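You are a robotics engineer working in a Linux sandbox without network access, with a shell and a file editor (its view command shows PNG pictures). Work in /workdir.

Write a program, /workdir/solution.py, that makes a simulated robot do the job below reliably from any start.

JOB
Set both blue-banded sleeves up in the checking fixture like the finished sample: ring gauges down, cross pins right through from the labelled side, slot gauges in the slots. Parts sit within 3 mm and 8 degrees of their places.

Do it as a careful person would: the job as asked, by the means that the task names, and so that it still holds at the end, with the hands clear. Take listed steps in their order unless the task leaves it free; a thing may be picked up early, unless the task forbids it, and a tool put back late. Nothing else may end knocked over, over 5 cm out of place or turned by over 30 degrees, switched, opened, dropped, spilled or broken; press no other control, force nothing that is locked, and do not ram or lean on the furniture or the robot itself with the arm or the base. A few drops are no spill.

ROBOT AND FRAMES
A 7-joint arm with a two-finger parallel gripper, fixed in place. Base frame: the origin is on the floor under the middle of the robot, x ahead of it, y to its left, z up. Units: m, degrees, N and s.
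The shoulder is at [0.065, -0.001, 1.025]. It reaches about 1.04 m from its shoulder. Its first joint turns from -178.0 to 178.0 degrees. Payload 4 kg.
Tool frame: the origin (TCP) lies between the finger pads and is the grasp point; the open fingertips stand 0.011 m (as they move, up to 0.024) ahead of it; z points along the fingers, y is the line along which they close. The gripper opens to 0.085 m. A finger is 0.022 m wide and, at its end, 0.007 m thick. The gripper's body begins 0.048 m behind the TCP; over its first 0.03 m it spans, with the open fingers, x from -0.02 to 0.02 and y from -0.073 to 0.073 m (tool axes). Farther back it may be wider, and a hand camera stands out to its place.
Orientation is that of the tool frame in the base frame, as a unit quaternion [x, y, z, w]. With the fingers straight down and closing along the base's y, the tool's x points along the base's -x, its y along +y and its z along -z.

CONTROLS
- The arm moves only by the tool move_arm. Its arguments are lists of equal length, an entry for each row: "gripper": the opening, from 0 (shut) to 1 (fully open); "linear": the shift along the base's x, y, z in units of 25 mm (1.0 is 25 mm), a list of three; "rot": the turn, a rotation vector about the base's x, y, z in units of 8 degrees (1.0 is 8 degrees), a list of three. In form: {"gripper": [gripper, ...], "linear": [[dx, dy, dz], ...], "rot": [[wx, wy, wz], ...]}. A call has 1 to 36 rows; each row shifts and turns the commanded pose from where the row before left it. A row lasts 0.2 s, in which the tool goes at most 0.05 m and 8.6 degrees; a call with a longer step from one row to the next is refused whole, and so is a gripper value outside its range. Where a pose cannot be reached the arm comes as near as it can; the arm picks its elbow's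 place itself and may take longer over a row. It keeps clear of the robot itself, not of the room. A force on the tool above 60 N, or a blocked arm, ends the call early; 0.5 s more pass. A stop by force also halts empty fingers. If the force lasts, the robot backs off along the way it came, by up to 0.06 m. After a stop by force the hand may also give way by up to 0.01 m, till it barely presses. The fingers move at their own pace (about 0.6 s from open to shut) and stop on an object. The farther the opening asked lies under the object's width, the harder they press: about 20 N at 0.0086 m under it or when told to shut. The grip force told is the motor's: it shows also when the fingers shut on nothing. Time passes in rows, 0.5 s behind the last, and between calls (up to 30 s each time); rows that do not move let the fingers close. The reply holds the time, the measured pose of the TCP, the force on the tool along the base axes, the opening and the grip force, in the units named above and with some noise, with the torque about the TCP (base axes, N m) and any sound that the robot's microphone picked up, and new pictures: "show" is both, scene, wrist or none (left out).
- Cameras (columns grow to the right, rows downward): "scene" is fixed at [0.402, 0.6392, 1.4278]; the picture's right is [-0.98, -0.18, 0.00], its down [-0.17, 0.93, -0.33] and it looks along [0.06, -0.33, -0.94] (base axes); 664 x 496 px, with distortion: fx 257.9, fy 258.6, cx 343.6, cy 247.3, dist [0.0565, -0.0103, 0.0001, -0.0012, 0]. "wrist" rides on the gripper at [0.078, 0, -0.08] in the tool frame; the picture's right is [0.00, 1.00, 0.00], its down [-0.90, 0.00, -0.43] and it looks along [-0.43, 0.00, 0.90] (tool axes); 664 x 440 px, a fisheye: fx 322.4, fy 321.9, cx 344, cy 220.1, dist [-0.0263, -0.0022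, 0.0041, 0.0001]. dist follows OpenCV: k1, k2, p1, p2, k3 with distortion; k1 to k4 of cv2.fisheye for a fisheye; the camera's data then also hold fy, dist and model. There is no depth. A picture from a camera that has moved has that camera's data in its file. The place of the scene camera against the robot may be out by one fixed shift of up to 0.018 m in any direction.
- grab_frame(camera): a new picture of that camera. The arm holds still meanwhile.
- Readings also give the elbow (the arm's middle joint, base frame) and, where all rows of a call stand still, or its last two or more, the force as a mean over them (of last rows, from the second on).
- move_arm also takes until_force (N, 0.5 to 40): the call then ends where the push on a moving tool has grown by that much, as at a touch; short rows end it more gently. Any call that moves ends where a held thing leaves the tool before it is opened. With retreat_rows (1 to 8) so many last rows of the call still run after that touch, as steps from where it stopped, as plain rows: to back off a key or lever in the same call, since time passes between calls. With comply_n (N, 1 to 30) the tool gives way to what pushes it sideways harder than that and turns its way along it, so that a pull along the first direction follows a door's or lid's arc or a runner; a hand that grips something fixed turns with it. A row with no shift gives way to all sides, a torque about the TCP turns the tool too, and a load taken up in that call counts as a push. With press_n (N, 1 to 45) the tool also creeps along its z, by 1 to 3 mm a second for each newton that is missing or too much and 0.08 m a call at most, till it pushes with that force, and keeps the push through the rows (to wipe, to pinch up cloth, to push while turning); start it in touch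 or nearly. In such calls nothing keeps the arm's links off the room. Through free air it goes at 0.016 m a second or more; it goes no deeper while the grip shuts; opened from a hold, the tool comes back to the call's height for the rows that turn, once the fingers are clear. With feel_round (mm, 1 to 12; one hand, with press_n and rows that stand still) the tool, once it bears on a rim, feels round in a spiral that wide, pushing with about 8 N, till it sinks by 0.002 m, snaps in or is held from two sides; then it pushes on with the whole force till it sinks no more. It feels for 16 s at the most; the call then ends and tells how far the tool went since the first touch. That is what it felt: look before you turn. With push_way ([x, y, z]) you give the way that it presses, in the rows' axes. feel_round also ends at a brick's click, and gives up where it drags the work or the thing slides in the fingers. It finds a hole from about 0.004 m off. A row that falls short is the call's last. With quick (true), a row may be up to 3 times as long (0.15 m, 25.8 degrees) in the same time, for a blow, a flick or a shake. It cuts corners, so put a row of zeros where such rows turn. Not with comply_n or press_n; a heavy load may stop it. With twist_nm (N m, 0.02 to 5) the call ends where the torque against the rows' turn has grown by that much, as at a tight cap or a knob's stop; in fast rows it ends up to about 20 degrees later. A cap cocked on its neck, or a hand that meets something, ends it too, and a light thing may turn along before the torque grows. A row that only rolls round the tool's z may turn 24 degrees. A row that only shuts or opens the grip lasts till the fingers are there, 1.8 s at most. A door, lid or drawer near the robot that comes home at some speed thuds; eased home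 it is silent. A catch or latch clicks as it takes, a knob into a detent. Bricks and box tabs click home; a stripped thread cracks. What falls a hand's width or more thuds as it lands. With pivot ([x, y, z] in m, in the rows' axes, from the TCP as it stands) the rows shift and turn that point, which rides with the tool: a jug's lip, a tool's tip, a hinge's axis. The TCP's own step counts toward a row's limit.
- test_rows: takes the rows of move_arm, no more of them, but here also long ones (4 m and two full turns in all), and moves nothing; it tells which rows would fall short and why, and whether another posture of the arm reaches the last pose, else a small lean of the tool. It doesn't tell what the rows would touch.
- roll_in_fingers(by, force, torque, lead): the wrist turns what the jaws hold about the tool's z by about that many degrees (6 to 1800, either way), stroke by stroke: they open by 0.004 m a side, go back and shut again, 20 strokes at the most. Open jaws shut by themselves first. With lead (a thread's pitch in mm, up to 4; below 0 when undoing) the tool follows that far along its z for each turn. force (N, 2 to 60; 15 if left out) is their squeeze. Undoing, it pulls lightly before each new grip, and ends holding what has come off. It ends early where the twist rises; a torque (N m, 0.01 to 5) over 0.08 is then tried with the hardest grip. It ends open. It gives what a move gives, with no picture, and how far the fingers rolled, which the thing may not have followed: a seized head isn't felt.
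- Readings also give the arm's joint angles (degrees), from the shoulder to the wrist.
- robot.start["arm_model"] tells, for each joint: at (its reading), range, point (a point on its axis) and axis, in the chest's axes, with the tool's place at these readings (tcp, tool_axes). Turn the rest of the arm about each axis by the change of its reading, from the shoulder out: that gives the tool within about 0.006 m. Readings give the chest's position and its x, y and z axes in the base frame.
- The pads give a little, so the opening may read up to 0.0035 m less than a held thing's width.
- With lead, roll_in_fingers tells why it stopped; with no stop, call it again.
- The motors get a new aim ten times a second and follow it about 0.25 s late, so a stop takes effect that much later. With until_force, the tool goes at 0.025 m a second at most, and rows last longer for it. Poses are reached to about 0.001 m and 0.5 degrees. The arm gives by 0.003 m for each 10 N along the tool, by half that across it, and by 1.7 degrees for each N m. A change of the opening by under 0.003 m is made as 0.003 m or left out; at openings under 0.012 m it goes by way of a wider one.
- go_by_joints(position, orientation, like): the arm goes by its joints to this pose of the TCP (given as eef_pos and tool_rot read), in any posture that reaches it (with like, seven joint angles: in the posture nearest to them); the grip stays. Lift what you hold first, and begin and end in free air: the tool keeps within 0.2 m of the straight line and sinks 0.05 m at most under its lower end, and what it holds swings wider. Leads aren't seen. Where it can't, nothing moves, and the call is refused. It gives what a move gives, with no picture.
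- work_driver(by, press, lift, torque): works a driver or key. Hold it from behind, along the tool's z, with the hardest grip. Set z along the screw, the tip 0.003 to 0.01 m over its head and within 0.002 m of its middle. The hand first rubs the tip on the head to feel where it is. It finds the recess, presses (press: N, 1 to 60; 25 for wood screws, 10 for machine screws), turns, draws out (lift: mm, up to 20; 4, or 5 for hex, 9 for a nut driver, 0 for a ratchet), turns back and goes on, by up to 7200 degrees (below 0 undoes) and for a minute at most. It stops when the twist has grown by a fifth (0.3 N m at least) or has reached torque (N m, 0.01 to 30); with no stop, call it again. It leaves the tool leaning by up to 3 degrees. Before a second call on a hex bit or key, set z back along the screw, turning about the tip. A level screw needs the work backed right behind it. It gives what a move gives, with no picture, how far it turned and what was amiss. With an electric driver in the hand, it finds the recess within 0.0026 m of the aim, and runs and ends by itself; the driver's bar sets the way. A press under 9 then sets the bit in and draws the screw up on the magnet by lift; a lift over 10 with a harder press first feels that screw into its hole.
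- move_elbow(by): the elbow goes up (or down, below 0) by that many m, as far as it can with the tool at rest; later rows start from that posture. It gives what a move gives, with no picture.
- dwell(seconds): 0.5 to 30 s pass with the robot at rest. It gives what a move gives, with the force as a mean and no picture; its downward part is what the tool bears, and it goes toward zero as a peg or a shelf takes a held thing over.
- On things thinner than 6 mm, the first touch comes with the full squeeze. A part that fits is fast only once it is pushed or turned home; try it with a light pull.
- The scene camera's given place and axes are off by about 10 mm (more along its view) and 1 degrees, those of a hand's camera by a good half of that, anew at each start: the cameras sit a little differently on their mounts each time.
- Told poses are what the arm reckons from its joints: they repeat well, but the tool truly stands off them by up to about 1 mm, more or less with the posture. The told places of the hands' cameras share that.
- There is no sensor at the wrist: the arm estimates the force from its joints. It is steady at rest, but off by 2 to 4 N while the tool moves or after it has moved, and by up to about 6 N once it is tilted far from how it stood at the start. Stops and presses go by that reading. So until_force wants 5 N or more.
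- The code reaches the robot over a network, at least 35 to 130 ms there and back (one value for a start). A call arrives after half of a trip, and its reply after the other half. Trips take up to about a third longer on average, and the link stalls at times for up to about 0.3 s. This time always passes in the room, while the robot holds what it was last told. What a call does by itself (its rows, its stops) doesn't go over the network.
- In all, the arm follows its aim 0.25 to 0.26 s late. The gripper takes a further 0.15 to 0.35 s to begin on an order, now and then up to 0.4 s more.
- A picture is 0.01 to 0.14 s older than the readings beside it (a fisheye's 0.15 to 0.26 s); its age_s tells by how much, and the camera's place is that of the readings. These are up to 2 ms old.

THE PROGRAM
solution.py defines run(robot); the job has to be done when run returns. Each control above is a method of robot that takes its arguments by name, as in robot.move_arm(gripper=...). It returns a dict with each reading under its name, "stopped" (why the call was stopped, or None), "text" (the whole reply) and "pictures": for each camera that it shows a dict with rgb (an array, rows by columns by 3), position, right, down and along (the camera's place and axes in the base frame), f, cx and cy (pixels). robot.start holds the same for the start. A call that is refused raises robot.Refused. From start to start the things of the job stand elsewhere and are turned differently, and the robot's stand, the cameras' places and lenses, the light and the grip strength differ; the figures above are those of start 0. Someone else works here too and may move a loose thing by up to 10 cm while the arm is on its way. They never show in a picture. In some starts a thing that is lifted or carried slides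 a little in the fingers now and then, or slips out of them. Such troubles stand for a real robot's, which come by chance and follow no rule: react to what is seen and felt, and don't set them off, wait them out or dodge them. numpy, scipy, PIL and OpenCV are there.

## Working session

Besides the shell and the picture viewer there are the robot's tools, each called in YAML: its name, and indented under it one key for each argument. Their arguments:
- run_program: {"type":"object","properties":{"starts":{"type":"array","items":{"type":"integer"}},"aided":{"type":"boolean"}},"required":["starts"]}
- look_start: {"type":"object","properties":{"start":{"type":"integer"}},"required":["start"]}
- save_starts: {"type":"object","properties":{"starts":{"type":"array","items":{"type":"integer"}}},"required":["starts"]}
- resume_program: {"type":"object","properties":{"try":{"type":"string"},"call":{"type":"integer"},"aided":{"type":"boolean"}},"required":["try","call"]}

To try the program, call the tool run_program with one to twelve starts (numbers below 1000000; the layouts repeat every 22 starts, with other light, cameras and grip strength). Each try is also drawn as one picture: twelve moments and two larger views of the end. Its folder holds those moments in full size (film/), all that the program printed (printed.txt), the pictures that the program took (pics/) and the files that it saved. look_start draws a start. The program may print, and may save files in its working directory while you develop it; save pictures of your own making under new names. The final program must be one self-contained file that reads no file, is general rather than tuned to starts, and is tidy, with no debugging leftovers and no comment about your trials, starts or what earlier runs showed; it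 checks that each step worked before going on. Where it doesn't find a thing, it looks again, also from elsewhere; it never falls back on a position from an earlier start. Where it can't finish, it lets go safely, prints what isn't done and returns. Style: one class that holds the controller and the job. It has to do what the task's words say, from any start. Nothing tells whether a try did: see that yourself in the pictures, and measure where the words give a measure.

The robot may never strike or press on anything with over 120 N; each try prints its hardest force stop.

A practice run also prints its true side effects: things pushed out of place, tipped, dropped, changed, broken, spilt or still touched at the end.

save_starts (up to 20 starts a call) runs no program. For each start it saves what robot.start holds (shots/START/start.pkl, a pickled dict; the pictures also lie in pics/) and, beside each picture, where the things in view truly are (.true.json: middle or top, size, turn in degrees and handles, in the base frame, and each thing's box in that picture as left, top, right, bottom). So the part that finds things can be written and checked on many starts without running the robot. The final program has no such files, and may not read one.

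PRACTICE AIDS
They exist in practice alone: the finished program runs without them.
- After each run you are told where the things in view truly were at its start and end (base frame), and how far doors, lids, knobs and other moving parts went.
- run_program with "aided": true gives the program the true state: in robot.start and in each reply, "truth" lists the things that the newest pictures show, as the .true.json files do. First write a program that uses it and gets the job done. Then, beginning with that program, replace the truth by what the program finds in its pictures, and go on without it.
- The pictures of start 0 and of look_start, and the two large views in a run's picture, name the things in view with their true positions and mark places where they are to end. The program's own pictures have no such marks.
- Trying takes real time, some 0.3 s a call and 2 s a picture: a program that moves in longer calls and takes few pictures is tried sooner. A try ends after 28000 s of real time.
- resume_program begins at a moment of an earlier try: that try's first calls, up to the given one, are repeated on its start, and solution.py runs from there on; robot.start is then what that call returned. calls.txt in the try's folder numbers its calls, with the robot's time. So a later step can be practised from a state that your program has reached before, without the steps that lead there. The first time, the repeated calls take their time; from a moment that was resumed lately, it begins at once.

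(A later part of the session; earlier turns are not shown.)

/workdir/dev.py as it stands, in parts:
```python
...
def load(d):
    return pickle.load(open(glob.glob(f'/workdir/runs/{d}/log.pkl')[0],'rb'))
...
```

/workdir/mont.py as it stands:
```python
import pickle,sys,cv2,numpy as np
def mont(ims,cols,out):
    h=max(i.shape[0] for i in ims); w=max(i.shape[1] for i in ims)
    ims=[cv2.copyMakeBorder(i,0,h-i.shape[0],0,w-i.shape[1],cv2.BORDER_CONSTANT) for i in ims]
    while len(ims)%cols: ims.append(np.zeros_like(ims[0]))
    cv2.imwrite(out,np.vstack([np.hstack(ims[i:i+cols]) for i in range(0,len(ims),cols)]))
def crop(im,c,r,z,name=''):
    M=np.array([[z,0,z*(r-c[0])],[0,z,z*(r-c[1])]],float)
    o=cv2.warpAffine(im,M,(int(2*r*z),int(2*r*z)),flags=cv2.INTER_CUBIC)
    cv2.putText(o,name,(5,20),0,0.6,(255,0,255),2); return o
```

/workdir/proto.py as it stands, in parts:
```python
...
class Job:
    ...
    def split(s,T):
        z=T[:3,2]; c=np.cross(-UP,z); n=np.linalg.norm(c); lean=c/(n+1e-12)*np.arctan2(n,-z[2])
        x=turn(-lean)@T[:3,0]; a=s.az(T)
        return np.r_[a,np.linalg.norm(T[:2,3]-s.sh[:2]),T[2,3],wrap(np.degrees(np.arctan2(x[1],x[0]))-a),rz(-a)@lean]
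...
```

run_program:
  starts: [4,6,7,8,9,10,11,12,13,14,15,16]

```text
start 4: the program ran to its end; ended at 374 s after 177 calls; force stops 0; side effects: none; picture: runs/012_start4/film.png
truly, at the start (base frame, m): ring gauge middle [0.435, 0.306, 0.744], turned -41.0 degrees; blue-banded sleeve middle [0.488, 0.483, 0.764], turned -82.0 degrees; cross pin middle [0.507, 0.197, 0.743], turned -27.0 degrees; slot gauge middle [0.343, 0.36, 0.75], turned -86.0 degrees; ring gauge middle [0.774, 0.134, 0.744], turned -21.0 degrees; blue-banded sleeve middle [0.867, -0.028, 0.764], turned -107.0 degrees; cross pin middle [0.617, 0.054, 0.743], turned -145.0 degrees; slot gauge middle [0.768, -0.088, 0.75], turned 133.0 degrees; checking fixture middle [0.622, 0.226, 0.768], turned -45.0 degrees
truly, at the end (base frame, m): ring gauge middle [0.587, 0.262, 0.76], turned -41.0 degrees; blue-banded sleeve middle [0.587, 0.261, 0.78], turned 44.0 degrees; cross pin middle [0.576, 0.25, 0.788], turned -45.0 degrees; slot gauge middle [0.587, 0.261, 0.817], turned -137.0 degrees; ring gauge middle [0.658, 0.191, 0.76], turned -22.0 degrees; blue-banded sleeve middle [0.658, 0.191, 0.78], turned -136.0 degrees; cross pin middle [0.646, 0.18, 0.788], turned -46.0 degrees; slot gauge middle [0.658, 0.191, 0.817], turned 133.0 degrees; checking fixture middle [0.622, 0.226, 0.768], turned -45.0 degrees; bore plug middle [0.87, 0.212, 0.753], turned -135.0 degrees; bore plug middle [0.88, 0.173, 0.753], turned -135.0 degrees; pulse button middle [0.893, 0.316, 0.81], slid to -0.0 (shut 0.0, open 0.004)
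truly, parts that move: pulse button slides from 0 (shut) to 4 (open) mm: -0 at the start, -0 to -0 on the way, -0 at the end; demagnetiser power switch turns from 0 (shut) to 60 (open) degrees: 0 at the start, 0 to 0 on the way, 0 at the end; vice jaw slides from 0 (shut) to 36 (open) mm: 0 at the start, 0 to 0 on the way, 0 at the end; vice crank turns from 0 (shut) to 3240 (open) degrees: 0 at the start, 0 to 0 on the way, 0 at the end; comparator head slides from 0 (shut) to 42 (open) mm: 0.3 at the start, 0.3 to 0.3 on the way, 0.3 at the end; comparator power button slides from 0 (shut) to 4 (open) mm: -0 at the start, -0 to -0 on the way, -0 at the end; comparator zero button slides from 0 (shut) to 4 (open) mm: -0 at the start, -0 to -0 on the way, -0 at the end; parts scale tare button slides from 0 (shut) to 2 (open) mm: -0 at the start, -0 to -0 on the way, -0 at the end
Both sleeves are set up.

start 6: the program ran to its end; ended at 2420 s after 1130 calls; force stops 0; side effects: none; picture: runs/012_start6/film.png
truly, at the start (base frame, m): ring gauge middle [0.489, 0.372, 0.744], turned -65.0 degrees; blue-banded sleeve middle [0.422, 0.492, 0.764], turned -32.0 degrees; cross pin middle [0.461, 0.218, 0.743], turned -87.0 degrees; slot gauge middle [0.368, 0.348, 0.75], turned 167.0 degrees; ring gauge middle [0.727, 0.262, 0.744], turned 87.0 degrees; blue-banded sleeve middle [0.876, 0.033, 0.764], turned 0.0 degrees; cross pin middle [0.596, 0.113, 0.743], turned 87.0 degrees; slot gauge middle [0.702, 0.07, 0.75], turned -9.0 degrees; checking fixture middle [0.587, 0.262, 0.768], turned -45.0 degrees
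truly, at the end (base frame, m): ring gauge middle [0.489, 0.372, 0.744], turned -65.0 degrees; blue-banded sleeve middle [0.422, 0.492, 0.764], turned -32.0 degrees; cross pin middle [0.461, 0.218, 0.743], turned -87.0 degrees; slot gauge middle [0.368, 0.348, 0.75], turned 167.0 degrees; ring gauge middle [0.727, 0.262, 0.744], turned 87.0 degrees; blue-banded sleeve middle [0.876, 0.033, 0.764], turned 0.0 degrees; cross pin middle [0.596, 0.113, 0.743], turned 87.0 degrees; slot gauge middle [0.702, 0.07, 0.75], turned -9.0 degrees; glued sample middle [0.333, 0.531, 0.784], turned -45.0 degrees; vice jaw middle [0.508, 0.68, 0.784], slid to 0.0 (shut 0.0, open 0.036); vice crank middle [0.404, 0.784, 0.803], turned to 0.0 degrees (shut 0.0, open 3240.0); checking fixture middle [0.587, 0.262, 0.768], turned -45.0 degrees; rusty blank middle [0.771, 0.644, 0.765], turned -135.0 degrees
truly, parts that move: pulse button slides from 0 (shut) to 4 (open) mm: -0 at the start, -0 to -0 on the way, -0 at the end; demagnetiser power switch turns from 0 (shut) to 60 (open) degrees: 0 at the start, 0 to 0 on the way, 0 at the end; comparator head slides from 0 (shut) to 42 (open) mm: 0.3 at the start, 0.3 to 0.3 on the way, 0.3 at the end; vice jaw slides from 0 (shut) to 36 (open) mm: 0 at the start, 0 to 0 on the way, 0 at the end; vice crank turns from 0 (shut) to 3240 (open) degrees: 0 at the start, 0 to 0 on the way, 0 at the end; comparator power button slides from 0 (shut) to 4 (open) mm: -0 at the start, -0 to -0 on the way, -0 at the end; comparator zero button slides from 0 (shut) to 4 (open) mm: -0 at the start, -0 to -0 on the way, -0 at the end; parts scale tare button slides from 0 (shut) to 2 (open) mm: -0 at the start, -0 to -0 on the way, -0 at the end
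Trouble: the arm was stopped on its way.
Trouble: the arm was stopped on its way.
Trouble: the arm was stopped on its way.
Trouble: the arm was stopped on its way.
Trouble: the arm was stopped on its way.
Trouble: the arm was stopped on its way.
Trouble: the arm was stopped on its way.
Trouble: a sleeve is no longer where it was.
Trouble: a sleeve is no longer where it was.
Trouble: a sleeve is no longer where it was.
Trouble: a sleeve is no longer where it was.
Trouble: a sleeve is no longer where it was.
Trouble: a sleeve is no longer where it was.
Trouble: a sleeve is no longer where it was.
Trouble: a sleeve is no longer where it was.
Trouble: a sleeve is no longer where it was.
Trouble: a sleeve is no longer where it was.
Trouble: a sleeve is no longer where it was.
Trouble: a sleeve is no longer where it was.
Trouble: a sleeve is no longer where it was.
Trouble: a sleeve is no longer where it was.
Trouble: a sleeve is no longer where it was.
Trouble: a sleeve is no longer where it was.
Trouble: a sleeve is no longer where it was.
Trouble: a sleeve is no longer where it was.
Trouble: a sleeve is no longer where it was.
Trouble: a sleeve is no longer where it was.
Trouble: a sleeve is no longer where it was.
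Trouble: a sleeve is no longer where it was.
Trouble: a sleeve is no longer where it was.
Not done: left sleeve, right sleeve, left ring gauge, right ring gauge, left cross pin, right cross pin, left slot gauge, right slot gauge.

start 7: the program ran to its end; ended at 481 s after 228 calls; force stops 0; side effects: none; picture: runs/012_start7/film.png
truly, at the start (base frame, m): ring gauge middle [0.643, 0.441, 0.744], turned -12.0 degrees; blue-banded sleeve middle [0.338, 0.418, 0.764], turned -153.0 degrees; cross pin middle [0.407, 0.271, 0.743], turned -32.0 degrees; slot gauge middle [0.429, 0.384, 0.75], turned -178.0 degrees; ring gauge middle [0.715, 0.257, 0.744], turned 133.0 degrees; blue-banded sleeve middle [0.819, 0.047, 0.764], turned -107.0 degrees; cross pin middle [0.577, 0.108, 0.743], turned 147.0 degrees; slot gauge middle [0.711, 0.145, 0.75], turned -167.0 degrees; glued sample middle [0.333, 0.531, 0.784], turned -45.0 degrees
truly, at the end (base frame, m): ring gauge middle [0.623, 0.226, 0.76], turned -13.0 degrees; blue-banded sleeve middle [0.552, 0.297, 0.78], turned 136.0 degrees; cross pin middle [0.541, 0.286, 0.788], turned -44.0 degrees; slot gauge middle [0.552, 0.297, 0.817], turned 135.0 degrees; ring gauge middle [0.552, 0.298, 0.76], turned 133.0 degrees; blue-banded sleeve middle [0.622, 0.226, 0.78], turned -131.0 degrees; cross pin middle [0.612, 0.215, 0.788], turned -42.0 degrees; slot gauge middle [0.622, 0.226, 0.817], turned 141.0 degrees; checking fixture middle [0.587, 0.262, 0.768], turned -45.0 degrees; bore plug middle [0.834, 0.247, 0.753], turned -135.0 degrees; bore plug middle [0.845, 0.209, 0.753], turned -135.0 degrees; pulse button middle [0.858, 0.351, 0.81], slid to -0.0 (shut 0.0,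 open 0.004); glued sample middle [0.333, 0.531, 0.784], turned -45.0 degrees
truly, parts that move: vice jaw slides from 0 (shut) to 36 (open) mm: 0 at the start, 0 to 0 on the way, 0 at the end; vice crank turns from 0 (shut) to 3240 (open) degrees: 0 at the start, 0 to 0 on the way, 0 at the end; pulse button slides from 0 (shut) to 4 (open) mm: -0 at the start, -0 to -0 on the way, -0 at the end; demagnetiser power switch turns from 0 (shut) to 60 (open) degrees: 0 at the start, 0 to 0 on the way, 0 at the end; comparator head slides from 0 (shut) to 42 (open) mm: 0.3 at the start, 0.3 to 0.3 on the way, 0.3 at the end
Trouble: the arm was stopped on its way.
Trouble: the arm was stopped on its way.
Trouble: the arm was stopped on its way.
Trouble: the arm was stopped on its way.
Both sleeves are set up.

start 8: the program ran to its end; ended at 450 s after 225 calls; force stops 0; side effects: none; picture: runs/012_start8/film.png
truly, at the start (base frame, m): ring gauge middle [0.484, 0.543, 0.744], turned -9.0 degrees; blue-banded sleeve middle [0.352, 0.512, 0.764], turned 44.0 degrees; cross pin middle [0.505, 0.342, 0.743], turned 72.0 degrees; slot gauge middle [0.392, 0.394, 0.75], turned 108.0 degrees; ring gauge middle [0.695, 0.29, 0.744], turned -35.0 degrees; blue-banded sleeve middle [0.859, 0.193, 0.764], turned -122.0 degrees; cross pin middle [0.586, 0.252, 0.743], turned 168.0 degrees; slot gauge middle [0.801, 0.153, 0.75], turned -14.0 degrees; glued sample middle [0.333, 0.672, 0.784], turned -45.0 degrees
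truly, at the end (base frame, m): ring gauge middle [0.552, 0.439, 0.76], turned -9.0 degrees; blue-banded sleeve middle [0.552, 0.439, 0.78], turned 135.0 degrees; cross pin middle [0.541, 0.429, 0.788], turned -46.0 degrees; slot gauge middle [0.552, 0.439, 0.817], turned 134.0 degrees; ring gauge middle [0.622, 0.368, 0.76], turned -35.0 degrees; blue-banded sleeve middle [0.622, 0.368, 0.78], turned -137.0 degrees; cross pin middle [0.611, 0.357, 0.788], turned -47.0 degrees; slot gauge middle [0.622, 0.367, 0.817], turned 42.0 degrees; checking fixture middle [0.587, 0.403, 0.768], turned -45.0 degrees; bore plug middle [0.834, 0.389, 0.753], turned -135.0 degrees; bore plug middle [0.845, 0.35, 0.753], turned -135.0 degrees; pulse button middle [0.858, 0.493, 0.81], slid to -0.0 (shut 0.0, open 0.004)
truly, parts that move: pulse button slides from 0 (shut) to 4 (open) mm: -0 at the start, -0 to -0 on the way, -0 at the end; demagnetiser power switch turns from 0 (shut) to 60 (open) degrees: 0 at the start, 0 to 0 on the way, 0 at the end; vice jaw slides from 0 (shut) to 36 (open) mm: 0 at the start, 0 to 0 on the way, 0 at the end; vice crank turns from 0 (shut) to 3240 (open) degrees: 0 at the start, 0 to 0 on the way, 0 at the end; comparator power button slides from 0 (shut) to 4 (open) mm: -0 at the start, -0 to -0 on the way, -0 at the end; comparator head slides from 0 (shut) to 42 (open) mm: 0.3 at the start, 0.3 to 0.3 on the way, 0.3 at the end; comparator zero button slides from 0 (shut) to 4 (open) mm: -0 at the start, -0 to -0 on the way, -0 at the end; parts scale tare button slides from 0 (shut) to 2 (open) mm: -0 at the start, -0 to -0 on the way, -0 at the end
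Trouble: a sleeve slipped out of the fingers.
Trouble: a slot gauge slipped out of the fingers.
Both sleeves are set up.

start 9: the program ran to its end; ended at 384 s after 188 calls; force stops 0; side effects: none; picture: runs/012_start9/film.png
truly, at the start (base frame, m): ring gauge middle [0.529, 0.421, 0.744], turned 166.0 degrees; blue-banded sleeve middle [0.344, 0.326, 0.764], turned 73.0 degrees; cross pin middle [0.406, 0.273, 0.743], turned 115.0 degrees; slot gauge middle [0.442, 0.386, 0.75], turned -170.0 degrees; ring gauge middle [0.763, 0.266, 0.744], turned -130.0 degrees; blue-banded sleeve middle [0.777, 0.036, 0.764], turned 141.0 degrees; cross pin middle [0.673, 0.066, 0.743], turned -95.0 degrees; slot gauge middle [0.726, 0.0, 0.75], turned -127.0 degrees; checking fixture middle [0.622, 0.226, 0.768], turned -45.0 degrees
truly, at the end (base frame, m): ring gauge middle [0.588, 0.262, 0.76], turned 166.0 degrees; blue-banded sleeve middle [0.587, 0.262, 0.78], turned 44.0 degrees; cross pin middle [0.576, 0.251, 0.788], turned -46.0 degrees; slot gauge middle [0.587, 0.261, 0.817], turned 134.0 degrees; ring gauge middle [0.658, 0.191, 0.76], turned -130.0 degrees; blue-banded sleeve middle [0.657, 0.191, 0.78], turned 136.0 degrees; cross pin middle [0.647, 0.18, 0.788], turned -45.0 degrees; slot gauge middle [0.657, 0.191, 0.817], turned -44.0 degrees; checking fixture middle [0.622, 0.226, 0.768], turned -45.0 degrees; bore plug middle [0.87, 0.212, 0.753], turned -135.0 degrees; bore plug middle [0.88, 0.173, 0.753], turned -135.0 degrees; pulse button middle [0.893, 0.316, 0.81], slid to -0.0 (shut 0.0, open 0.004)
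truly, parts that move: pulse button slides from 0 (shut) to 4 (open) mm: -0 at the start, -0 to -0 on the way, -0 at the end; vice jaw slides from 0 (shut) to 36 (open) mm: 0 at the start, 0 to 0 on the way, 0 at the end; demagnetiser power switch turns from 0 (shut) to 60 (open) degrees: 0 at the start, 0 to 0 on the way, 0 at the end; vice crank turns from 0 (shut) to 3240 (open) degrees: 0 at the start, 0 to 0 on the way, 0 at the end; comparator head slides from 0 (shut) to 42 (open) mm: 0.3 at the start, 0.3 to 0.3 on the way, 0.3 at the end; comparator power button slides from 0 (shut) to 4 (open) mm: -0 at the start, -0 to -0 on the way, -0 at the end
Both sleeves are set up.

start 10: the program ran to its end; ended at 445 s after 206 calls; force stops 0; side effects: none; picture: runs/012_start10/film.png
truly, at the start (base frame, m): ring gauge middle [0.556, 0.447, 0.744], turned 0.0 degrees; blue-banded sleeve middle [0.398, 0.688, 0.764], turned 134.0 degrees; cross pin middle [0.305, 0.524, 0.743], turned 130.0 degrees; slot gauge middle [0.436, 0.612, 0.75], turned 125.0 degrees; ring gauge middle [0.49, 0.338, 0.744], turned -133.0 degrees; blue-banded sleeve middle [0.312, 0.237, 0.764], turned -138.0 degrees; cross pin middle [0.264, 0.356, 0.743], turned 106.0 degrees; slot gauge middle [0.402, 0.133, 0.75], turned 178.0 degrees; setting master middle [0.56, -0.04, 0.765], turned 180.0 degrees; comparator head middle [0.763, 0.1, 0.922], slid to 0.0003 (shut 0.0, open 0.042); bore plug middle [0.545, 0.2, 0.753], turned 180.0 degrees; bore plug middle [0.565, 0.235, 0.753], turned 180.0 degrees; comparator power button middle [0.742, -0.006, 0.79], slid to -0.0 (shut 0.0, open 0.004); comparator zero button middle [0.742, -0.062, 0.79],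 slid to -0.0 (shut 0.0, open 0.004); pulse button middle [0.655, 0.292, 0.81], slid to -0.0 (shut 0.0, open 0.004); demagnetiser power switch middle [0.73, 0.292, 0.816], turned to 0.0 degrees (shut 0.0, open 60.0)
truly, at the end (base frame, m): ring gauge middle [0.4, 0.47, 0.76], turned -90.0 degrees; blue-banded sleeve middle [0.4, 0.47, 0.78], turned 92.0 degrees; cross pin middle [0.385, 0.469, 0.788], turned -88.0 degrees; slot gauge middle [0.4, 0.47, 0.817], turned 180.0 degrees; ring gauge middle [0.4, 0.369, 0.76], turned 137.0 degrees; blue-banded sleeve middle [0.4, 0.37, 0.78], turned 178.0 degrees; cross pin middle [0.385, 0.37, 0.788], turned -91.0 degrees; slot gauge middle [0.4, 0.37, 0.817], turned 178.0 degrees; checking fixture middle [0.4, 0.42, 0.768], turned -90.0 degrees; bore plug middle [0.565, 0.235, 0.753], turned 180.0 degrees; bore plug middle [0.545, 0.2, 0.753], turned 180.0 degrees; pulse button middle [0.655, 0.292, 0.81], slid to -0.0 (shut 0.0, open 0.004)
truly, parts that move: comparator head slides from 0 (shut) to 42 (open) mm: 0.3 at the start, 0.3 to 0.3 on the way, 0.3 at the end; comparator power button slides from 0 (shut) to 4 (open) mm: -0 at the start, -0 to -0 on the way, -0 at the end; comparator zero button slides from 0 (shut) to 4 (open) mm: -0 at the start, -0 to -0 on the way, -0 at the end; pulse button slides from 0 (shut) to 4 (open) mm: -0 at the start, -0 to -0 on the way, -0 at the end; demagnetiser power switch turns from 0 (shut) to 60 (open) degrees: 0 at the start, 0 to 0 on the way, 0 at the end; vice jaw slides from 0 (shut) to 36 (open) mm: 0 at the start, 0 to 0 on the way, 0 at the end; vice crank turns from 0 (shut) to 3240 (open) degrees: 0 at the start, 0 to 0 on the way, 0 at the end
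Trouble: a sleeve is no longer where it was.
Both sleeves are set up.

start 11: the program ran to its end; ended at 606 s after 299 calls; force stops 0; side effects: none; picture: runs/012_start11/film.png
truly, at the start (base frame, m): ring gauge middle [0.695, 0.373, 0.744], turned -147.0 degrees; blue-banded sleeve middle [0.431, 0.35, 0.764], turned 0.0 degrees; cross pin middle [0.409, 0.165, 0.743], turned 52.0 degrees; slot gauge middle [0.34, 0.271, 0.75], turned -118.0 degrees; ring gauge middle [0.748, 0.06, 0.744], turned -134.0 degrees; blue-banded sleeve middle [0.84, 0.05, 0.764], turned 37.0 degrees; cross pin middle [0.639, 0.013, 0.743], turned 135.0 degrees; slot gauge middle [0.725, -0.045, 0.75], turned 131.0 degrees; checking fixture middle [0.622, 0.156, 0.768], turned -45.0 degrees; glued sample middle [0.368, 0.425, 0.784], turned -45.0 degrees
truly, at the end (base frame, m): ring gauge middle [0.659, 0.121, 0.76], turned -135.0 degrees; blue-banded sleeve middle [0.588, 0.191, 0.78], turned 49.0 degrees; cross pin middle [0.577, 0.18, 0.788], turned -43.0 degrees; slot gauge middle [0.588, 0.191, 0.817], turned 138.0 degrees; ring gauge middle [0.587, 0.191, 0.76], turned -134.0 degrees; blue-banded sleeve middle [0.66, 0.121, 0.78], turned 46.0 degrees; cross pin middle [0.648, 0.109, 0.788], turned 145.0 degrees; slot gauge middle [0.66, 0.121, 0.817], turned 135.0 degrees; checking fixture middle [0.623, 0.156, 0.768], turned -44.0 degrees; bore plug middle [0.88, 0.103, 0.753], turned -135.0 degrees; bore plug middle [0.87, 0.142, 0.753], turned -135.0 degrees; pulse button middle [0.893, 0.246, 0.81], slid to -0.0 (shut 0.0, open 0.004)
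truly, parts that move: vice jaw slides from 0 (shut) to 36 (open) mm: 0 at the start, 0 to 0 on the way, 0 at the end; pulse button slides from 0 (shut) to 4 (open) mm: -0 at the start, -0 to -0 on the way, -0 at the end; demagnetiser power switch turns from 0 (shut) to 60 (open) degrees: 0 at the start, 0 to 0 on the way, 0 at the end; comparator head slides from 0 (shut) to 42 (open) mm: 0.3 at the start, 0.3 to 0.3 on the way, 0.3 at the end; vice crank turns from 0 (shut) to 3240 (open) degrees: 0 at the start, 0 to 0 on the way, 0 at the end; comparator power button slides from 0 (shut) to 4 (open) mm: -0 at the start, -0 to -0 on the way, -0 at the end
Trouble: a ring gauge slipped out of the fingers.
Trouble: a cross pin slipped out of the fingers.
Trouble: a cross pin could not be reached with the fingers.
Trouble: a cross pin could not be reached with the fingers.
Trouble: a cross pin could not be reached with the fingers.
Trouble: a cross pin could not be reached with the fingers.
Trouble: a cross pin could not be reached with the fingers.
Both sleeves are set up.

start 12: the program ran to its end; ended at 437 s after 223 calls; force stops 0; side effects: none; picture: runs/012_start12/film.png
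truly, at the start (base frame, m): ring gauge middle [0.517, 0.49, 0.744], turned 85.0 degrees; blue-banded sleeve middle [0.344, 0.389, 0.764], turned 24.0 degrees; cross pin middle [0.465, 0.318, 0.743], turned -22.0 degrees; slot gauge middle [0.398, 0.485, 0.75], turned 46.0 degrees; ring gauge middle [0.69, 0.417, 0.744], turned 86.0 degrees; blue-banded sleeve middle [0.75, 0.057, 0.764], turned -107.0 degrees; cross pin middle [0.619, 0.088, 0.743], turned 17.0 degrees; slot gauge middle [0.622, 0.183, 0.75], turned 73.0 degrees; checking fixture middle [0.587, 0.332, 0.768], turned -45.0 degrees; bore plug middle [0.834, 0.318, 0.753], turned -135.0 degrees; bore plug middle [0.845, 0.279, 0.753], turned -135.0 degrees
truly, at the end (base frame, m): ring gauge middle [0.552, 0.368, 0.76], turned 84.0 degrees; blue-banded sleeve middle [0.552, 0.368, 0.78], turned 46.0 degrees; cross pin middle [0.541, 0.357, 0.788], turned 134.0 degrees; slot gauge middle [0.552, 0.368, 0.817], turned -44.0 degrees; ring gauge middle [0.623, 0.298, 0.76], turned 89.0 degrees; blue-banded sleeve middle [0.622, 0.297, 0.78], turned -47.0 degrees; cross pin middle [0.612, 0.286, 0.788], turned -45.0 degrees; slot gauge middle [0.622, 0.297, 0.817], turned 133.0 degrees; checking fixture middle [0.587, 0.332, 0.768], turned -45.0 degrees; bore plug middle [0.834, 0.318, 0.753], turned -135.0 degrees; bore plug middle [0.845, 0.279, 0.753], turned -135.0 degrees; pulse button middle [0.858, 0.422, 0.81], slid to -0.0 (shut 0.0, open 0.004)
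truly, parts that move: pulse button slides from 0 (shut) to 4 (open) mm: -0 at the start, -0 to -0 on the way, -0 at the end; demagnetiser power switch turns from 0 (shut) to 60 (open) degrees: 0 at the start, 0 to 0 on the way, 0 at the end; vice jaw slides from 0 (shut) to 36 (open) mm: 0 at the start, 0 to 0 on the way, 0 at the end; comparator head slides from 0 (shut) to 42 (open) mm: 0.3 at the start, 0.3 to 0.3 on the way, 0.3 at the end; vice crank turns from 0 (shut) to 3240 (open) degrees: 0 at the start, 0 to 0 on the way, 0 at the end
Trouble: a cross pin slipped out of the fingers.
Trouble: a slot gauge slipped out of the fingers.
Both sleeves are set up.

start 13: the program ran to its end; ended at 814 s after 387 calls; force stops 0; side effects: none; picture: runs/012_start13/film.png
truly, at the start (base frame, m): ring gauge middle [0.681, 0.37, 0.744], turned 65.0 degrees; blue-banded sleeve middle [0.477, 0.449, 0.764], turned -49.0 degrees; cross pin middle [0.459, 0.236, 0.743], turned -28.0 degrees; slot gauge middle [0.418, 0.349, 0.75], turned 127.0 degrees; ring gauge middle [0.739, 0.099, 0.744], turned 31.0 degrees; blue-banded sleeve middle [0.905, 0.057, 0.764], turned -117.0 degrees; cross pin middle [0.615, 0.028, 0.743], turned -169.0 degrees; slot gauge middle [0.807, -0.008, 0.75], turned -146.0 degrees
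truly, at the end (base frame, m): ring gauge middle [0.587, 0.262, 0.76], turned 65.0 degrees; blue-banded sleeve middle [0.587, 0.262, 0.78], turned -47.0 degrees; cross pin middle [0.575, 0.251, 0.788], turned -48.0 degrees; slot gauge middle [0.587, 0.262, 0.817], turned 133.0 degrees; ring gauge middle [0.658, 0.191, 0.76], turned 32.0 degrees; blue-banded sleeve middle [0.658, 0.191, 0.78], turned -46.0 degrees; cross pin middle [0.646, 0.18, 0.788], turned -47.0 degrees; slot gauge middle [0.658, 0.19, 0.817], turned -47.0 degrees; checking fixture middle [0.622, 0.226, 0.768], turned -45.0 degrees; bore plug middle [0.87, 0.212, 0.753], turned -135.0 degrees; bore plug middle [0.88, 0.173, 0.753], turned -135.0 degrees; pulse button middle [0.893, 0.316, 0.81], slid to -0.0 (shut 0.0, open 0.004)
truly, parts that move: pulse button slides from 0 (shut) to 4 (open) mm: -0 at the start, -0 to -0 on the way, -0 at the end; demagnetiser power switch turns from 0 (shut) to 60 (open) degrees: 0 at the start, 0 to 0 on the way, 0 at the end; vice jaw slides from 0 (shut) to 36 (open) mm: 0 at the start, 0 to 0 on the way, 0 at the end; comparator head slides from 0 (shut) to 42 (open) mm: 0.3 at the start, 0.3 to 0.3 on the way, 0.3 at the end; vice crank turns from 0 (shut) to 3240 (open) degrees: 0 at the start, 0 to 0 on the way, 0 at the end; comparator power button slides from 0 (shut) to 4 (open) mm: -0 at the start, -0 to -0 on the way, -0 at the end; comparator zero button slides from 0 (shut) to 4 (open) mm: -0 at the start, -0 to -0 on the way, -0 at the end; parts scale tare button slides from 0 (shut) to 2 (open) mm: -0 at the start, -0 to -0 on the way, -0 at the end
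Trouble: a sleeve slipped out of the fingers.
Trouble: a sleeve could not be reached with the fingers.
Trouble: a sleeve has to be turned over.
Trouble: a sleeve was not gripped properly.
Trouble: a sleeve slipped out of the fingers.
Trouble: a sleeve could not be lined up.
Trouble: a slot gauge slipped out of the fingers.
Trouble: a slot gauge slipped out of the fingers.
Trouble: a slot gauge would not go in.
Both sleeves are set up.

start 14: the program ran to its end; ended at 559 s after 256 calls; force stops 0; side effects: none; picture: runs/012_start14/film.png
truly, at the start (base frame, m): ring gauge middle [0.695, 0.273, 0.744], turned -165.0 degrees; blue-banded sleeve middle [0.295, 0.322, 0.764], turned -45.0 degrees; cross pin middle [0.44, 0.124, 0.743], turned -24.0 degrees; slot gauge middle [0.288, 0.221, 0.75], turned 40.0 degrees; ring gauge middle [0.711, 0.091, 0.744], turned -76.0 degrees; blue-banded sleeve middle [0.633, 0.021, 0.764], turned 51.0 degrees; cross pin middle [0.681, -0.036, 0.743], turned -44.0 degrees; slot gauge middle [0.741, -0.062, 0.75], turned 93.0 degrees; checking fixture middle [0.552, 0.156, 0.768], turned -45.0 degrees; glued sample middle [0.297, 0.425, 0.784], turned -45.0 degrees; pulse button middle [0.822, 0.246, 0.81], slid to -0.0 (shut 0.0, open 0.004); bore plug middle [0.799, 0.142, 0.753], turned -135.0 degrees; bore plug middle [0.81, 0.103, 0.753], turned -135.0 degrees; vice jaw middle [0.472, 0.574, 0.784], slid to 0.0 (shut 0.0, open 0.036)
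truly, at the end (base frame, m): ring gauge middle [0.516, 0.191, 0.76], turned -45.0 degrees; blue-banded sleeve middle [0.587, 0.12, 0.78], turned -135.0 degrees; cross pin middle [0.506, 0.18, 0.788], turned -45.0 degrees; slot gauge middle [0.288, 0.221, 0.75], turned 40.0 degrees; ring gauge middle [0.587, 0.12, 0.76], turned -78.0 degrees; blue-banded sleeve middle [0.517, 0.191, 0.78], turned 45.0 degrees; cross pin middle [0.681, -0.036, 0.743], turned -44.0 degrees; slot gauge middle [0.741, -0.062, 0.75], turned 93.0 degrees; checking fixture middle [0.552, 0.156, 0.768], turned -45.0 degrees; bore plug middle [0.81, 0.103, 0.753], turned -135.0 degrees; bore plug middle [0.799, 0.142, 0.753], turned -135.0 degrees; setting master middle [0.99, -0.056, 0.765], turned -135.0 degrees
truly, parts that move: pulse button slides from 0 (shut) to 4 (open) mm: -0 at the start, -0 to -0 on the way, -0 at the end; vice jaw slides from 0 (shut) to 36 (open) mm: 0 at the start, 0 to 0 on the way, 0 at the end; demagnetiser power switch turns from 0 (shut) to 60 (open) degrees: 0 at the start, 0 to 0 on the way, 0 at the end; comparator head slides from 0 (shut) to 42 (open) mm: 0.3 at the start, 0.3 to 0.3 on the way, 0.3 at the end; vice crank turns from 0 (shut) to 3240 (open) degrees: 0 at the start, 0 to 0 on the way, 0 at the end; comparator power button slides from 0 (shut) to 4 (open) mm: -0 at the start, -0 to -0 on the way, -0 at the end; comparator zero button slides from 0 (shut) to 4 (open) mm: -0 at the start, -0 to -0 on the way, -0 at the end; parts scale tare button slides from 0 (shut) to 2 (open) mm: -0 at the start, -0 to -0 on the way, -0 at the end
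Trouble: the arm was stopped on its way.
Trouble: the arm was stopped on its way.
Trouble: the arm was stopped on its way.
Trouble: the arm was stopped on its way.
Trouble: the arm was stopped on its way.
Trouble: the arm was stopped on its way.
Trouble: a ring gauge slipped out of the fingers.
Trouble: the arm was stopped on its way.
Trouble: the arm was stopped on its way.
Trouble: the arm was stopped on its way.
Trouble: the arm was stopped on its way.
Trouble: the arm was stopped on its way.
Trouble: the arm was stopped on its way.
Trouble: the arm was stopped on its way.
Trouble: the arm was stopped on its way.
Trouble: the arm was stopped on its way.
Trouble: the arm was stopped on its way.
Trouble: the arm was stopped on its way.
Trouble: the arm was stopped on its way.
Trouble: the arm was stopped on its way.
Trouble: the arm was stopped on its way.
Trouble: the arm was stopped on its way.
Trouble: the arm was stopped on its way.
Trouble: the arm was stopped on its way.
Trouble: the arm was stopped on its way.
Not done: right cross pin, left slot gauge, right slot gauge.

start 15: the program ran to its end; ended at 396 s after 196 calls; force stops 0; side effects: none; picture: runs/012_start15/film.png
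truly, at the start (base frame, m): ring gauge middle [0.127, 0.689, 0.744], turned -176.0 degrees; blue-banded sleeve middle [-0.006, 0.427, 0.764], turned -18.0 degrees; cross pin middle [0.118, 0.517, 0.743], turned 79.0 degrees; slot gauge middle [0.015, 0.357, 0.75], turned 36.0 degrees; ring gauge middle [0.47, 0.497, 0.744], turned -29.0 degrees; blue-banded sleeve middle [0.497, 0.413, 0.764], turned -99.0 degrees; cross pin middle [0.439, 0.401, 0.743], turned 166.0 degrees; slot gauge middle [0.561, 0.398, 0.75], turned 117.0 degrees; glued sample middle [-0.09, 0.511, 0.784], turned 0.0 degrees
truly, at the end (base frame, m): ring gauge middle [0.23, 0.5, 0.76], turned -86.0 degrees; blue-banded sleeve middle [0.23, 0.5, 0.78], turned 0.0 degrees; cross pin middle [0.23, 0.486, 0.788], turned 1.0 degrees; slot gauge middle [0.23, 0.5, 0.817], turned -1.0 degrees; ring gauge middle [0.33, 0.501, 0.76], turned -29.0 degrees; blue-banded sleeve middle [0.33, 0.5, 0.78], turned -89.0 degrees; cross pin middle [0.33, 0.486, 0.788], turned 0.0 degrees; slot gauge middle [0.33, 0.5, 0.817], turned 180.0 degrees; checking fixture middle [0.28, 0.5, 0.768], turned 0.0 degrees; bore plug middle [0.5, 0.645, 0.753], turned -90.0 degrees; bore plug middle [0.465, 0.665, 0.753], turned -90.0 degrees; pulse button middle [0.408, 0.755, 0.81], slid to -0.0 (shut 0.0, open 0.004)
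truly, parts that move: pulse button slides from 0 (shut) to 4 (open) mm: -0 at the start, -0 to -0 on the way, -0 at the end; demagnetiser power switch turns from 0 (shut) to 60 (open) degrees: 0 at the start, 0 to 0 on the way, 0 at the end; vice jaw slides from 0 (shut) to 36 (open) mm: 0 at the start, 0 to 0 on the way, 0 at the end; vice crank turns from 0 (shut) to 3240 (open) degrees: 0 at the start, 0 to 0 on the way, 0 at the end; comparator head slides from 0 (shut) to 42 (open) mm: 0.3 at the start, 0.3 to 0.3 on the way, 0.3 at the end; comparator power button slides from 0 (shut) to 4 (open) mm: -0 at the start, -0 to -0 on the way, -0 at the end
Trouble: a sleeve is no longer where it was.
Both sleeves are set up.

start 16: the program ran to its end; ended at 392 s after 191 calls; force stops 0; side effects: none; picture: runs/012_start16/film.png
truly, at the start (base frame, m): ring gauge middle [0.531, 0.429, 0.744], turned 41.0 degrees; blue-banded sleeve middle [0.483, 0.566, 0.764], turned -102.0 degrees; cross pin middle [0.489, 0.283, 0.743], turned 89.0 degrees; slot gauge middle [0.42, 0.452, 0.75], turned 95.0 degrees; ring gauge middle [0.603, 0.188, 0.744], turned -177.0 degrees; blue-banded sleeve middle [0.743, 0.091, 0.764], turned 81.0 degrees; cross pin middle [0.652, 0.133, 0.743], turned -42.0 degrees; slot gauge middle [0.761, 0.013, 0.75], turned -7.0 degrees
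truly, at the end (base frame, m): ring gauge middle [0.587, 0.332, 0.76], turned 41.0 degrees; blue-banded sleeve middle [0.587, 0.332, 0.78], turned 44.0 degrees; cross pin middle [0.576, 0.321, 0.788], turned -45.0 degrees; slot gauge middle [0.587, 0.332, 0.817], turned 43.0 degrees; ring gauge middle [0.658, 0.262, 0.76], turned -177.0 degrees; blue-banded sleeve middle [0.657, 0.262, 0.78], turned 135.0 degrees; cross pin middle [0.647, 0.251, 0.788], turned -44.0 degrees; slot gauge middle [0.657, 0.262, 0.817], turned 44.0 degrees; checking fixture middle [0.622, 0.297, 0.768], turned -45.0 degrees; bore plug middle [0.87, 0.283, 0.753], turned -135.0 degrees; bore plug middle [0.88, 0.244, 0.753], turned -135.0 degrees; pulse button middle [0.893, 0.387, 0.81], slid to -0.0 (shut 0.0, open 0.004)
truly, parts that move: pulse button slides from 0 (shut) to 4 (open) mm: -0 at the start, -0 to -0 on the way, -0 at the end; demagnetiser power switch turns from 0 (shut) to 60 (open) degrees: 0 at the start, 0 to 0 on the way, 0 at the end; vice jaw slides from 0 (shut) to 36 (open) mm: 0 at the start, 0 to 0 on the way, 0 at the end; vice crank turns from 0 (shut) to 3240 (open) degrees: 0 at the start, 0 to 0 on the way, 0 at the end
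Both sleeves are set up.
```

```bash
cd /workdir; head -60 runs/012_start6/dbg.txt | cut -c1-260
```

```text
[2 8s] plate 1.6621832031952706
[2 8s] fixture 0.6395258228960558 [595.8  259.23 743.41]
[4 14s] cal [ 98.14  -6.75 -73.73] 739.8823081175707 0.6173756570723972
[6 20s] cal [ 98.95  -8.43 -73.31] 738.0637291047813 0.4869628211383049
[8 24s] cal [ 98.63  -9.47 -69.23] 732.4751575231595 0.4808091820800133
[10 29s] cal [ 92.69 -19.   -72.17] 732.7381747138347 0.4845970121692185
[12 34s] cal [ 88.43 -20.14 -83.36] 739.9256634288179 0.4322932105957116
[12 34s] label 0.01167435 0.016094642
[22 54s] find sample [342.38 551.8  739.93] [-0. -0.  1.] [0.48 0.69] True True
[22 54s] find sample [342.43 551.82 739.93] [-0. -0.  1.] [0.48 0.7 ] True False
[22 54s] find sample [660.81 105.68 739.93] [-0.  0.  1.] [0.08 0.21] True False
[22 54s] find sample [654.04 117.72 739.93] [-0. -0.  1.] [0.07 0.19] True False
[22 54s] find sleeve [428.83 504.58 739.93] [0. 0. 1.] [0.49 0.42] True True
[22 54s] find sleeve [428.85 504.57 739.93] [0. 0. 1.] [0.49 0.42] True False
[22 54s] find sleeve [885.72  38.09 739.93] [0. 0. 1.] [0.42 0.43] True True
[22 54s] find ring gauge [734.96 275.35 739.93] [-0.  0.  1.] [0.63 0.68] True True
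[22 54s] find ring gauge [493.5  386.32 739.93] [-0.  0.  1.] [0.39 0.6 ] True True
[22 54s] find ring gauge [502.08 369.83 739.93] [ 0. -0.  1.] [0.19 0.36] True True
[22 54s] find cross pin [618.23 121.9  748.53] [-0.98  0.19  0.  ] [0.35 0.51] True True
[22 54s] find cross pin [618.29 121.89 748.53] [-0.98  0.19  0.  ] [0.35 0.51] True True
[22 54s] find cross pin [446.19 234.69 748.53] [ 1.    0.04 -0.  ] [0.38 0.35] True True
[22 54s] find cross pin [441.01 234.16 748.53] [1.   0.05 0.  ] [0.37 0.35] True True
[22 54s] find cross pin [441.16 234.01 748.53] [ 1.    0.06 -0.  ] [0.35 0.35] True True
[22 54s] find cross pin [604.17 621.32 748.53] [-0.71  0.7   0.  ] [0.15 0.53] True True
[22 54s] find cross pin [515.79 703.2  748.53] [ 0.73 -0.68 -0.  ] [0.24 0.42] True True
[22 54s] find cross pin [305.31 553.07 748.53] [ 0.55 -0.84 -0.  ] [0.28 0.19] True False
[22 54s] find cross pin [496.31 669.95 748.53] [-0.98 -0.19 -0.  ] [0.21 0.16] True True
[22 54s] find cross pin [474.09 781.7  748.53] [-0.87  0.5   0.  ] [0.   0.26] True True
[22 54s] find slot gauge [373.53 365.08 739.93] [-0. -0.  1.] [0.42 0.56] True True
[22 54s] find slot gauge [373.58 365.08 739.93] [-0. -0.  1.] [0.42 0.56] True True
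[22 54s] find slot gauge [707.02  73.42 739.93] [-0. -0.  1.] [0.4  0.47] True True
[22 54s] find slot gauge [703.59  77.81 739.93] [-0. -0.  1.] [0.28 0.49] True True
[22 54s] cal [ 86.85 -17.44 -82.1 ] 739.2813402973354 0.42674108132041727
[34 87s] find sleeve [868.38  47.8  758.99] [-0.03  0.04  1.  ] [0.63 0.5 ] False True
[34 87s] find sleeve [879.93  34.02 739.28] [ 0. -0.  1.] [0.5  0.37] True True
[46 113s] find ring gauge [716.72 277.   763.65] [ 0.82 -0.07 -0.56] [0.46 0.79] False False
[46 113s] find ring gauge [489.36 391.25 733.27] [-0.02  0.01  1.  ] [0.48 0.57] False True
[46 113s] find ring gauge [489.95 388.62 739.28] [-0.  0.  1.] [0.31 0.55] True True
[46 113s] find ring gauge [917.47 415.46 835.4 ] [ 0.21 -0.85 -0.49] [0.37 0.49] False True
[46 113s] find ring gauge [804.22 418.81 760.57] [-0.56 -0.58 -0.59] [0.53 0.22] False True
[46 113s] find ring gauge [968.27 481.9  739.28] [ 0. -0.  1.] [0.31 0.32] True True
[46 113s] find ring gauge [771.91 552.99 823.15] [-0.73  0.59 -0.34] [0.27 0.34] False True
[46 113s] find ring gauge [977.97 469.12 739.28] [0. 0. 1.] [0.21 0.3 ] True True
[46 113s] find ring gauge [768.44 556.56 822.38] [-0.92  0.   -0.39] [0.25 0.34] False True
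[46 113s] find ring gauge [799.97 408.4  739.28] [ 0. -0.  1.] [0.17 0.31] True True
[46 113s] find ring gauge [583.   298.35 842.37] [ 0.45  0.77 -0.44] [0.24 0.33] True True
[46 113s] find ring gauge [567.32 310.99 844.69] [ 0.49  0.75 -0.44] [0.24 0.33] True True
[46 113s] find ring gauge [906.85 378.01 739.28] [ 0. -0.  1.] [0.19 0.27] True True
[46 113s] find ring gauge [746.28 502.76 739.28] [-0. -0.  1.] [0.18 0.26] True True
[46 113s] find ring gauge [450.38 244.48 739.28] [ 0. -0.  1.] [0.16 0.28] True True
[46 113s] find ring gauge [542.14 328.55 739.28] [-0.  0.  1.] [0.18 0.25] True True
[46 113s] find ring gauge [909.95 366.98 739.28] [ 0. -0.  1.] [0.19 0.24] True True
[46 113s] find ring gauge [809.49 422.26 739.28] [-0. -0.  1.] [0.18 0.22] True True
[46 113s] find ring gauge [550.09 327.06 748.34] [-0.94  0.32  0.09] [0.24 0.26] False True
[46 113s] find ring gauge [989.43 433.82 739.28] [0. 0. 1.] [0.2  0.19] True True
[46 113s] find ring gauge [564.66 197.58 834.27] [0.97 0.2  0.1 ] [0.18 0.27] False True
[46 113s] find ring gauge [860.49  42.58 739.28] [ 0. -0.  1.] [0.16 0.18] True True
[57 158s] stopped None [-67.71  69.38  -0.95]
[57 158s] TROUBLE the arm was stopped on its way
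[66 177s] stopped None [-7.48  8.07 -0.83]
```

```bash
cd /workdir; grep -E "stopped|plan|TROUBLE" runs/012_start14/dbg.txt | grep -v "TROUBLE the arm" | cut -c1-260 | head -40; grep -E "stopped" runs/012_start7/dbg.txt | cut -c1-260 | head
```

```text
[31 84s] stopped None [-22.97  23.39  -1.46]
[42 103s] stopped None [-12.92  13.04  -1.09]
[49 118s] stopped None [-14.54  22.25  11.47]
[58 134s] stopped None [-58.03  83.7   11.87]
[81 190s] stopped None [-106.31  107.59    0.09]
[106 254s] stopped None [-16.3   14.66  -0.92]
[132 313s] plan sleeve 0.6 open 0.056 0.042 lean 0.0 heading -19.0
[148 348s] plan sleeve 0.4 open 0.056 0.042 lean 0.0 heading 48.0
[167 384s] plan ring gauge 9.9 open 0.078 0.009000000000000001 lean 30.0 heading -118.0
[186 426s] plan ring gauge 0.6 open 0.078 0.009000000000000001 lean 0.0 heading -3.0
[193 440s] TROUBLE a ring gauge slipped out of the fingers
[199 452s] plan ring gauge 0.6 open 0.078 0.009000000000000001 lean 0.0 heading -11.0
[217 487s] plan cross pin 1.4 open 0.041999999999999996 0.0 lean 0.0 heading 66.0
[237 521s] plan cross pin 2.6 open 0.041999999999999996 0.0 lean 0.0 heading 47.0
[238 525s] stopped None [-56.32  66.8   43.89]
[238 525s] plan cross pin 9.1 open 0.041999999999999996 0.0 lean 20.0 heading 47.0
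[239 527s] stopped None [-61.3   60.84  40.93]
[239 527s] plan cross pin 13.7 open 0.041999999999999996 0.0 lean 10.0 heading 47.0
[240 529s] stopped None [-53.65  67.1   41.63]
[240 529s] plan cross pin 17.8 open 0.041999999999999996 0.0 lean 10.0 heading 47.0
[241 531s] stopped None [-57.5   60.2   40.83]
[241 531s] plan cross pin 20.6 open 0.041999999999999996 0.0 lean 25.0 heading 47.0
[242 533s] stopped None [-48.49  67.89  39.92]
[242 533s] plan cross pin 24.6 open 0.041999999999999996 0.0 lean 25.0 heading 47.0
[243 535s] stopped None [-60.66  55.2   39.82]
[243 535s] plan cross pin 27.1 open 0.041999999999999996 0.0 lean 30.0 heading 47.0
[244 537s] stopped None [-46.89  67.08  39.11]
[244 537s] plan cross pin 29.9 open 0.041999999999999996 0.0 lean 5.0 heading 47.0
[245 539s] stopped None [-55.56  56.7   40.62]
[245 539s] plan cross pin 33.8 open 0.041999999999999996 0.0 lean 16.0 heading 47.0
[246 540s] stopped None [-46.6   52.31  35.68]
[246 540s] plan cross pin 36.0 open 0.041999999999999996 0.0 lean 18.0 heading 45.0
[247 542s] stopped None [-53.64  61.78  35.02]
[247 542s] plan cross pin 39.2 open 0.041999999999999996 0.0 lean 20.0 heading 47.0
[248 544s] stopped None [-56.8   49.94  38.03]
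[248 544s] plan cross pin 40.3 open 0.041999999999999996 0.0 lean 30.0 heading 47.0
[249 546s] stopped None [-44.49  60.58  38.11]
[249 546s] plan cross pin 44.5 open 0.041999999999999996 0.0 lean 18.0 heading 45.0
[250 548s] stopped None [-49.31  43.91  34.42]
[250 548s] plan cross pin 47.8 open 0.041999999999999996 -0.008 lean 30.0 heading 47.0
[21 57s] stopped None [-62.84  61.63  -0.19]
[21 57s] TROUBLE the arm was stopped on its way
[26 70s] stopped None [-72.68 -88.07   4.28]
[26 70s] TROUBLE the arm was stopped on its way
[31 85s] stopped None [-52.29 -64.24   3.99]
[31 85s] TROUBLE the arm was stopped on its way
[36 99s] stopped None [-81.11 -94.86   4.54]
[36 99s] TROUBLE the arm was stopped on its way
[72 190s] stopped stopped in row 20: the force on the tool changed by as much as was asked; the commanded pose now lies on the row's line, as far along as the tool got [-0.13 -0.04  3.47]
[91 227s] stopped stopped in row 20: the force on the tool changed by as much as was asked; the commanded pose now lies on the row's line, as far along as the tool got [-0.17 -0.57  3.83]
```

```bash
cd /workdir; python - <<'E'
from dev import *
for d,calls in (('012_start14',[31,42,49,58,81,106,236,237,238,239]),('012_start7',[21,26])):
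    L=load(d)
    for i in calls:
        o=L[i][2]; print(d,i,len(L[i][1]['gripper']),o['eef_pos'],o['joint angles'],o['elbow']); 
        if i in (31,238,21): print(o['text'][:900])
        else: print('   ',[l for l in o['text'].split('\n') if 'row' in l or 'reach' in l])
E
```

```text
012_start14 31 4 [0.6827, 0.0559, 0.9436] [-41.7, 88.1, -115.9, 90.1, -89.2, -78.0, 175.6] [0.3639, -0.2901, 1.044]
time_s: 84.2
eef_pos: [0.6827, 0.0559, 0.9436]
tool_rot: [0.875, 0.359, 0.301, -0.123]
force: [-0.5, 0.3, 1.2]
ft_torque: [-0.19, 0.07, -0.08]
gripper_width: 0.0852
grip_force: 0.1
joint angles: [-41.7, 88.1, -115.9, 90.1, -89.2, -78.0, 175.6]
elbow: [0.3639, -0.2901, 1.044]
out of reach, approached as far as the arm can: row 4 (row 4: joint 7 at its end (1 is at the shoulder); short by 0.032 m and 0.0 degrees)
joints allow a turn about the tool's z of: [350.0, 0.0]
chest position: [-0.0001, 0.0001, 1.0247]
chest axes: [[1.0, 0.0, 0.0], [0.0, 1.0, 0.0], [0.0, 0.0, 1.0]]
012_start14 42 4 [0.7724, -0.0297, 0.9441] [-41.6, 83.7, -108.6, 74.4, -88.3, -71.8, 175.5] [0.3628, -0.287, 1.0769]
    ['out of reach, approached as far as the arm can: row 4 (row 4: joint 7 at its end (1 is at the shoulder); short by 0.019 m and 0.0 degrees)']
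012_start14 49 6 [0.6158, 0.1341, 0.9561] [-33.8, 91.1, -124.8, 95.8, -89.9, -88.6, 175.4] [0.4009, -0.247, 1.022]
    ['out of reach, approached as far as the arm can: row 5 (row 5: joint 7 at its end (1 is at the shoulder); short by 0.026 m and 3.0 degrees)']
012_start14 58 15 [0.6861, 0.0926, 0.9565] [-30.7, 84.7, -118.7, 78.7, -89.9, -90.4, 175.4] [0.4119, -0.2258, 1.069]
    ['out of reach, approached as far as the arm can: row 8 (row 8: joint 7 at its end (1 is at the shoulder); short by 0.014 m and 4.0 degrees)']
012_start14 81 5 [0.5293, -0.0732, 0.9449] [-49.2, 106.7, -151.5, 110.5, -87.2, -115.1, 175.6] [0.311, -0.3171, 0.9071]
    ['out of reach, approached as far as the arm can: row 1 (row 1: joint 7 at its end (1 is at the shoulder); short by 0.032 m and 0.0 degrees)']
012_start14 106 5 [0.7035, -0.2329, 0.9441] [-62.1, 84.2, -109.7, 79.8, -89.3, -72.7, 175.5] [0.2441, -0.3761, 1.0729]
    ['out of reach, approached as far as the arm can: row 5 (row 5: joint 7 at its end (1 is at the shoulder); short by 0.022 m and 0.0 degrees)']
012_start14 236 5 [0.4922, 0.1657, 0.8756] [-19.2, 62.1, -83.3, 96.1, -117.3, -81.6, 151.7] [0.4053, -0.131, 1.2271]
    []
012_start14 237 2 [0.4919, 0.1661, 0.8747] [-19.1, 62.2, -83.3, 96.1, -117.3, -81.6, 151.7] [0.4053, -0.131, 1.2271]
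    []
012_start14 238 11 [0.6101, 0.0156, 0.8745] [-26.1, 88.5, -116.0, 77.0, -85.4, -116.0, 175.5] [0.431, -0.1982, 1.0421]
time_s: 525.2
eef_pos: [0.6101, 0.0156, 0.8745]
tool_rot: [0.921, 0.388, -0.002, 0.001]
force: [1.2, -0.9, -0.5]
ft_torque: [0.24, 0.08, 0.0]
gripper_width: 0.042
grip_force: 0.1
joint angles: [-26.1, 88.5, -116.0, 77.0, -85.4, -116.0, 175.5]
elbow: [0.431, -0.1982, 1.0421]
out of reach, approached as far as the arm can: row 6 (row 6: joint 6, 7 at its end (1 is at the shoulder); short by 0.019 m and 0.0 degrees)
joints allow a turn about the tool's z of: [350.0, 0.0]
chest position: [-0.0001, 0.0001, 1.0247]
chest axes: [[1.0, -0.0001, 0.0], [0.0001, 1.0, 0.0], [0.0, 0.0, 1.0]]
012_start14 239 6 [0.6098, 0.0146, 0.8739] [-26.3, 88.5, -115.9, 77.2, -85.4, -115.9, 175.0] [0.4311, -0.1991, 1.042]
    ['out of reach, approached as far as the arm can: row 1 (row 1: joint 6, 7 at its end (1 is at the shoulder); short by 0.027 m and 6.0 degrees)']
012_start7 21 5 [0.6442, 0.0211, 0.9296] [-46.2, 93.9, -121.9, 97.4, -86.7, -84.4, 175.5] [0.3401, -0.314, 1.001]
time_s: 57.2
eef_pos: [0.6442, 0.0211, 0.9296]
tool_rot: [0.874, 0.36, 0.301, -0.123]
force: [0.2, 0.6, 3.9]
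ft_torque: [-0.3, 0.17, 0.05]
gripper_width: 0.0851
grip_force: 0.0
joint angles: [-46.2, 93.9, -121.9, 97.4, -86.7, -84.4, 175.5]
elbow: [0.3401, -0.314, 1.001]
out of reach, approached as far as the arm can: row 3 (row 3: joint 7 at its end (1 is at the shoulder); short by 0.028 m and 0.0 degrees)
joints allow a turn about the tool's z of: [350.0, 0.0]
chest position: [-0.0001, -0.0001, 1.0249]
chest axes: [[1.0, 0.0, 0.0], [0.0, 1.0, 0.0], [0.0, 0.0, 1.0]]
012_start7 26 17 [0.5162, 0.1684, 0.8823] [-38.2, 95.4, -115.9, 117.0, -87.5, -80.5, 175.7] [0.3809, -0.2711, 0.9909]
    ['out of reach, approached as far as the arm can: row 4 (row 4: joint 7 at its end (1 is at the shoulder); short by 0.006 m and 3.0 degrees)']
```

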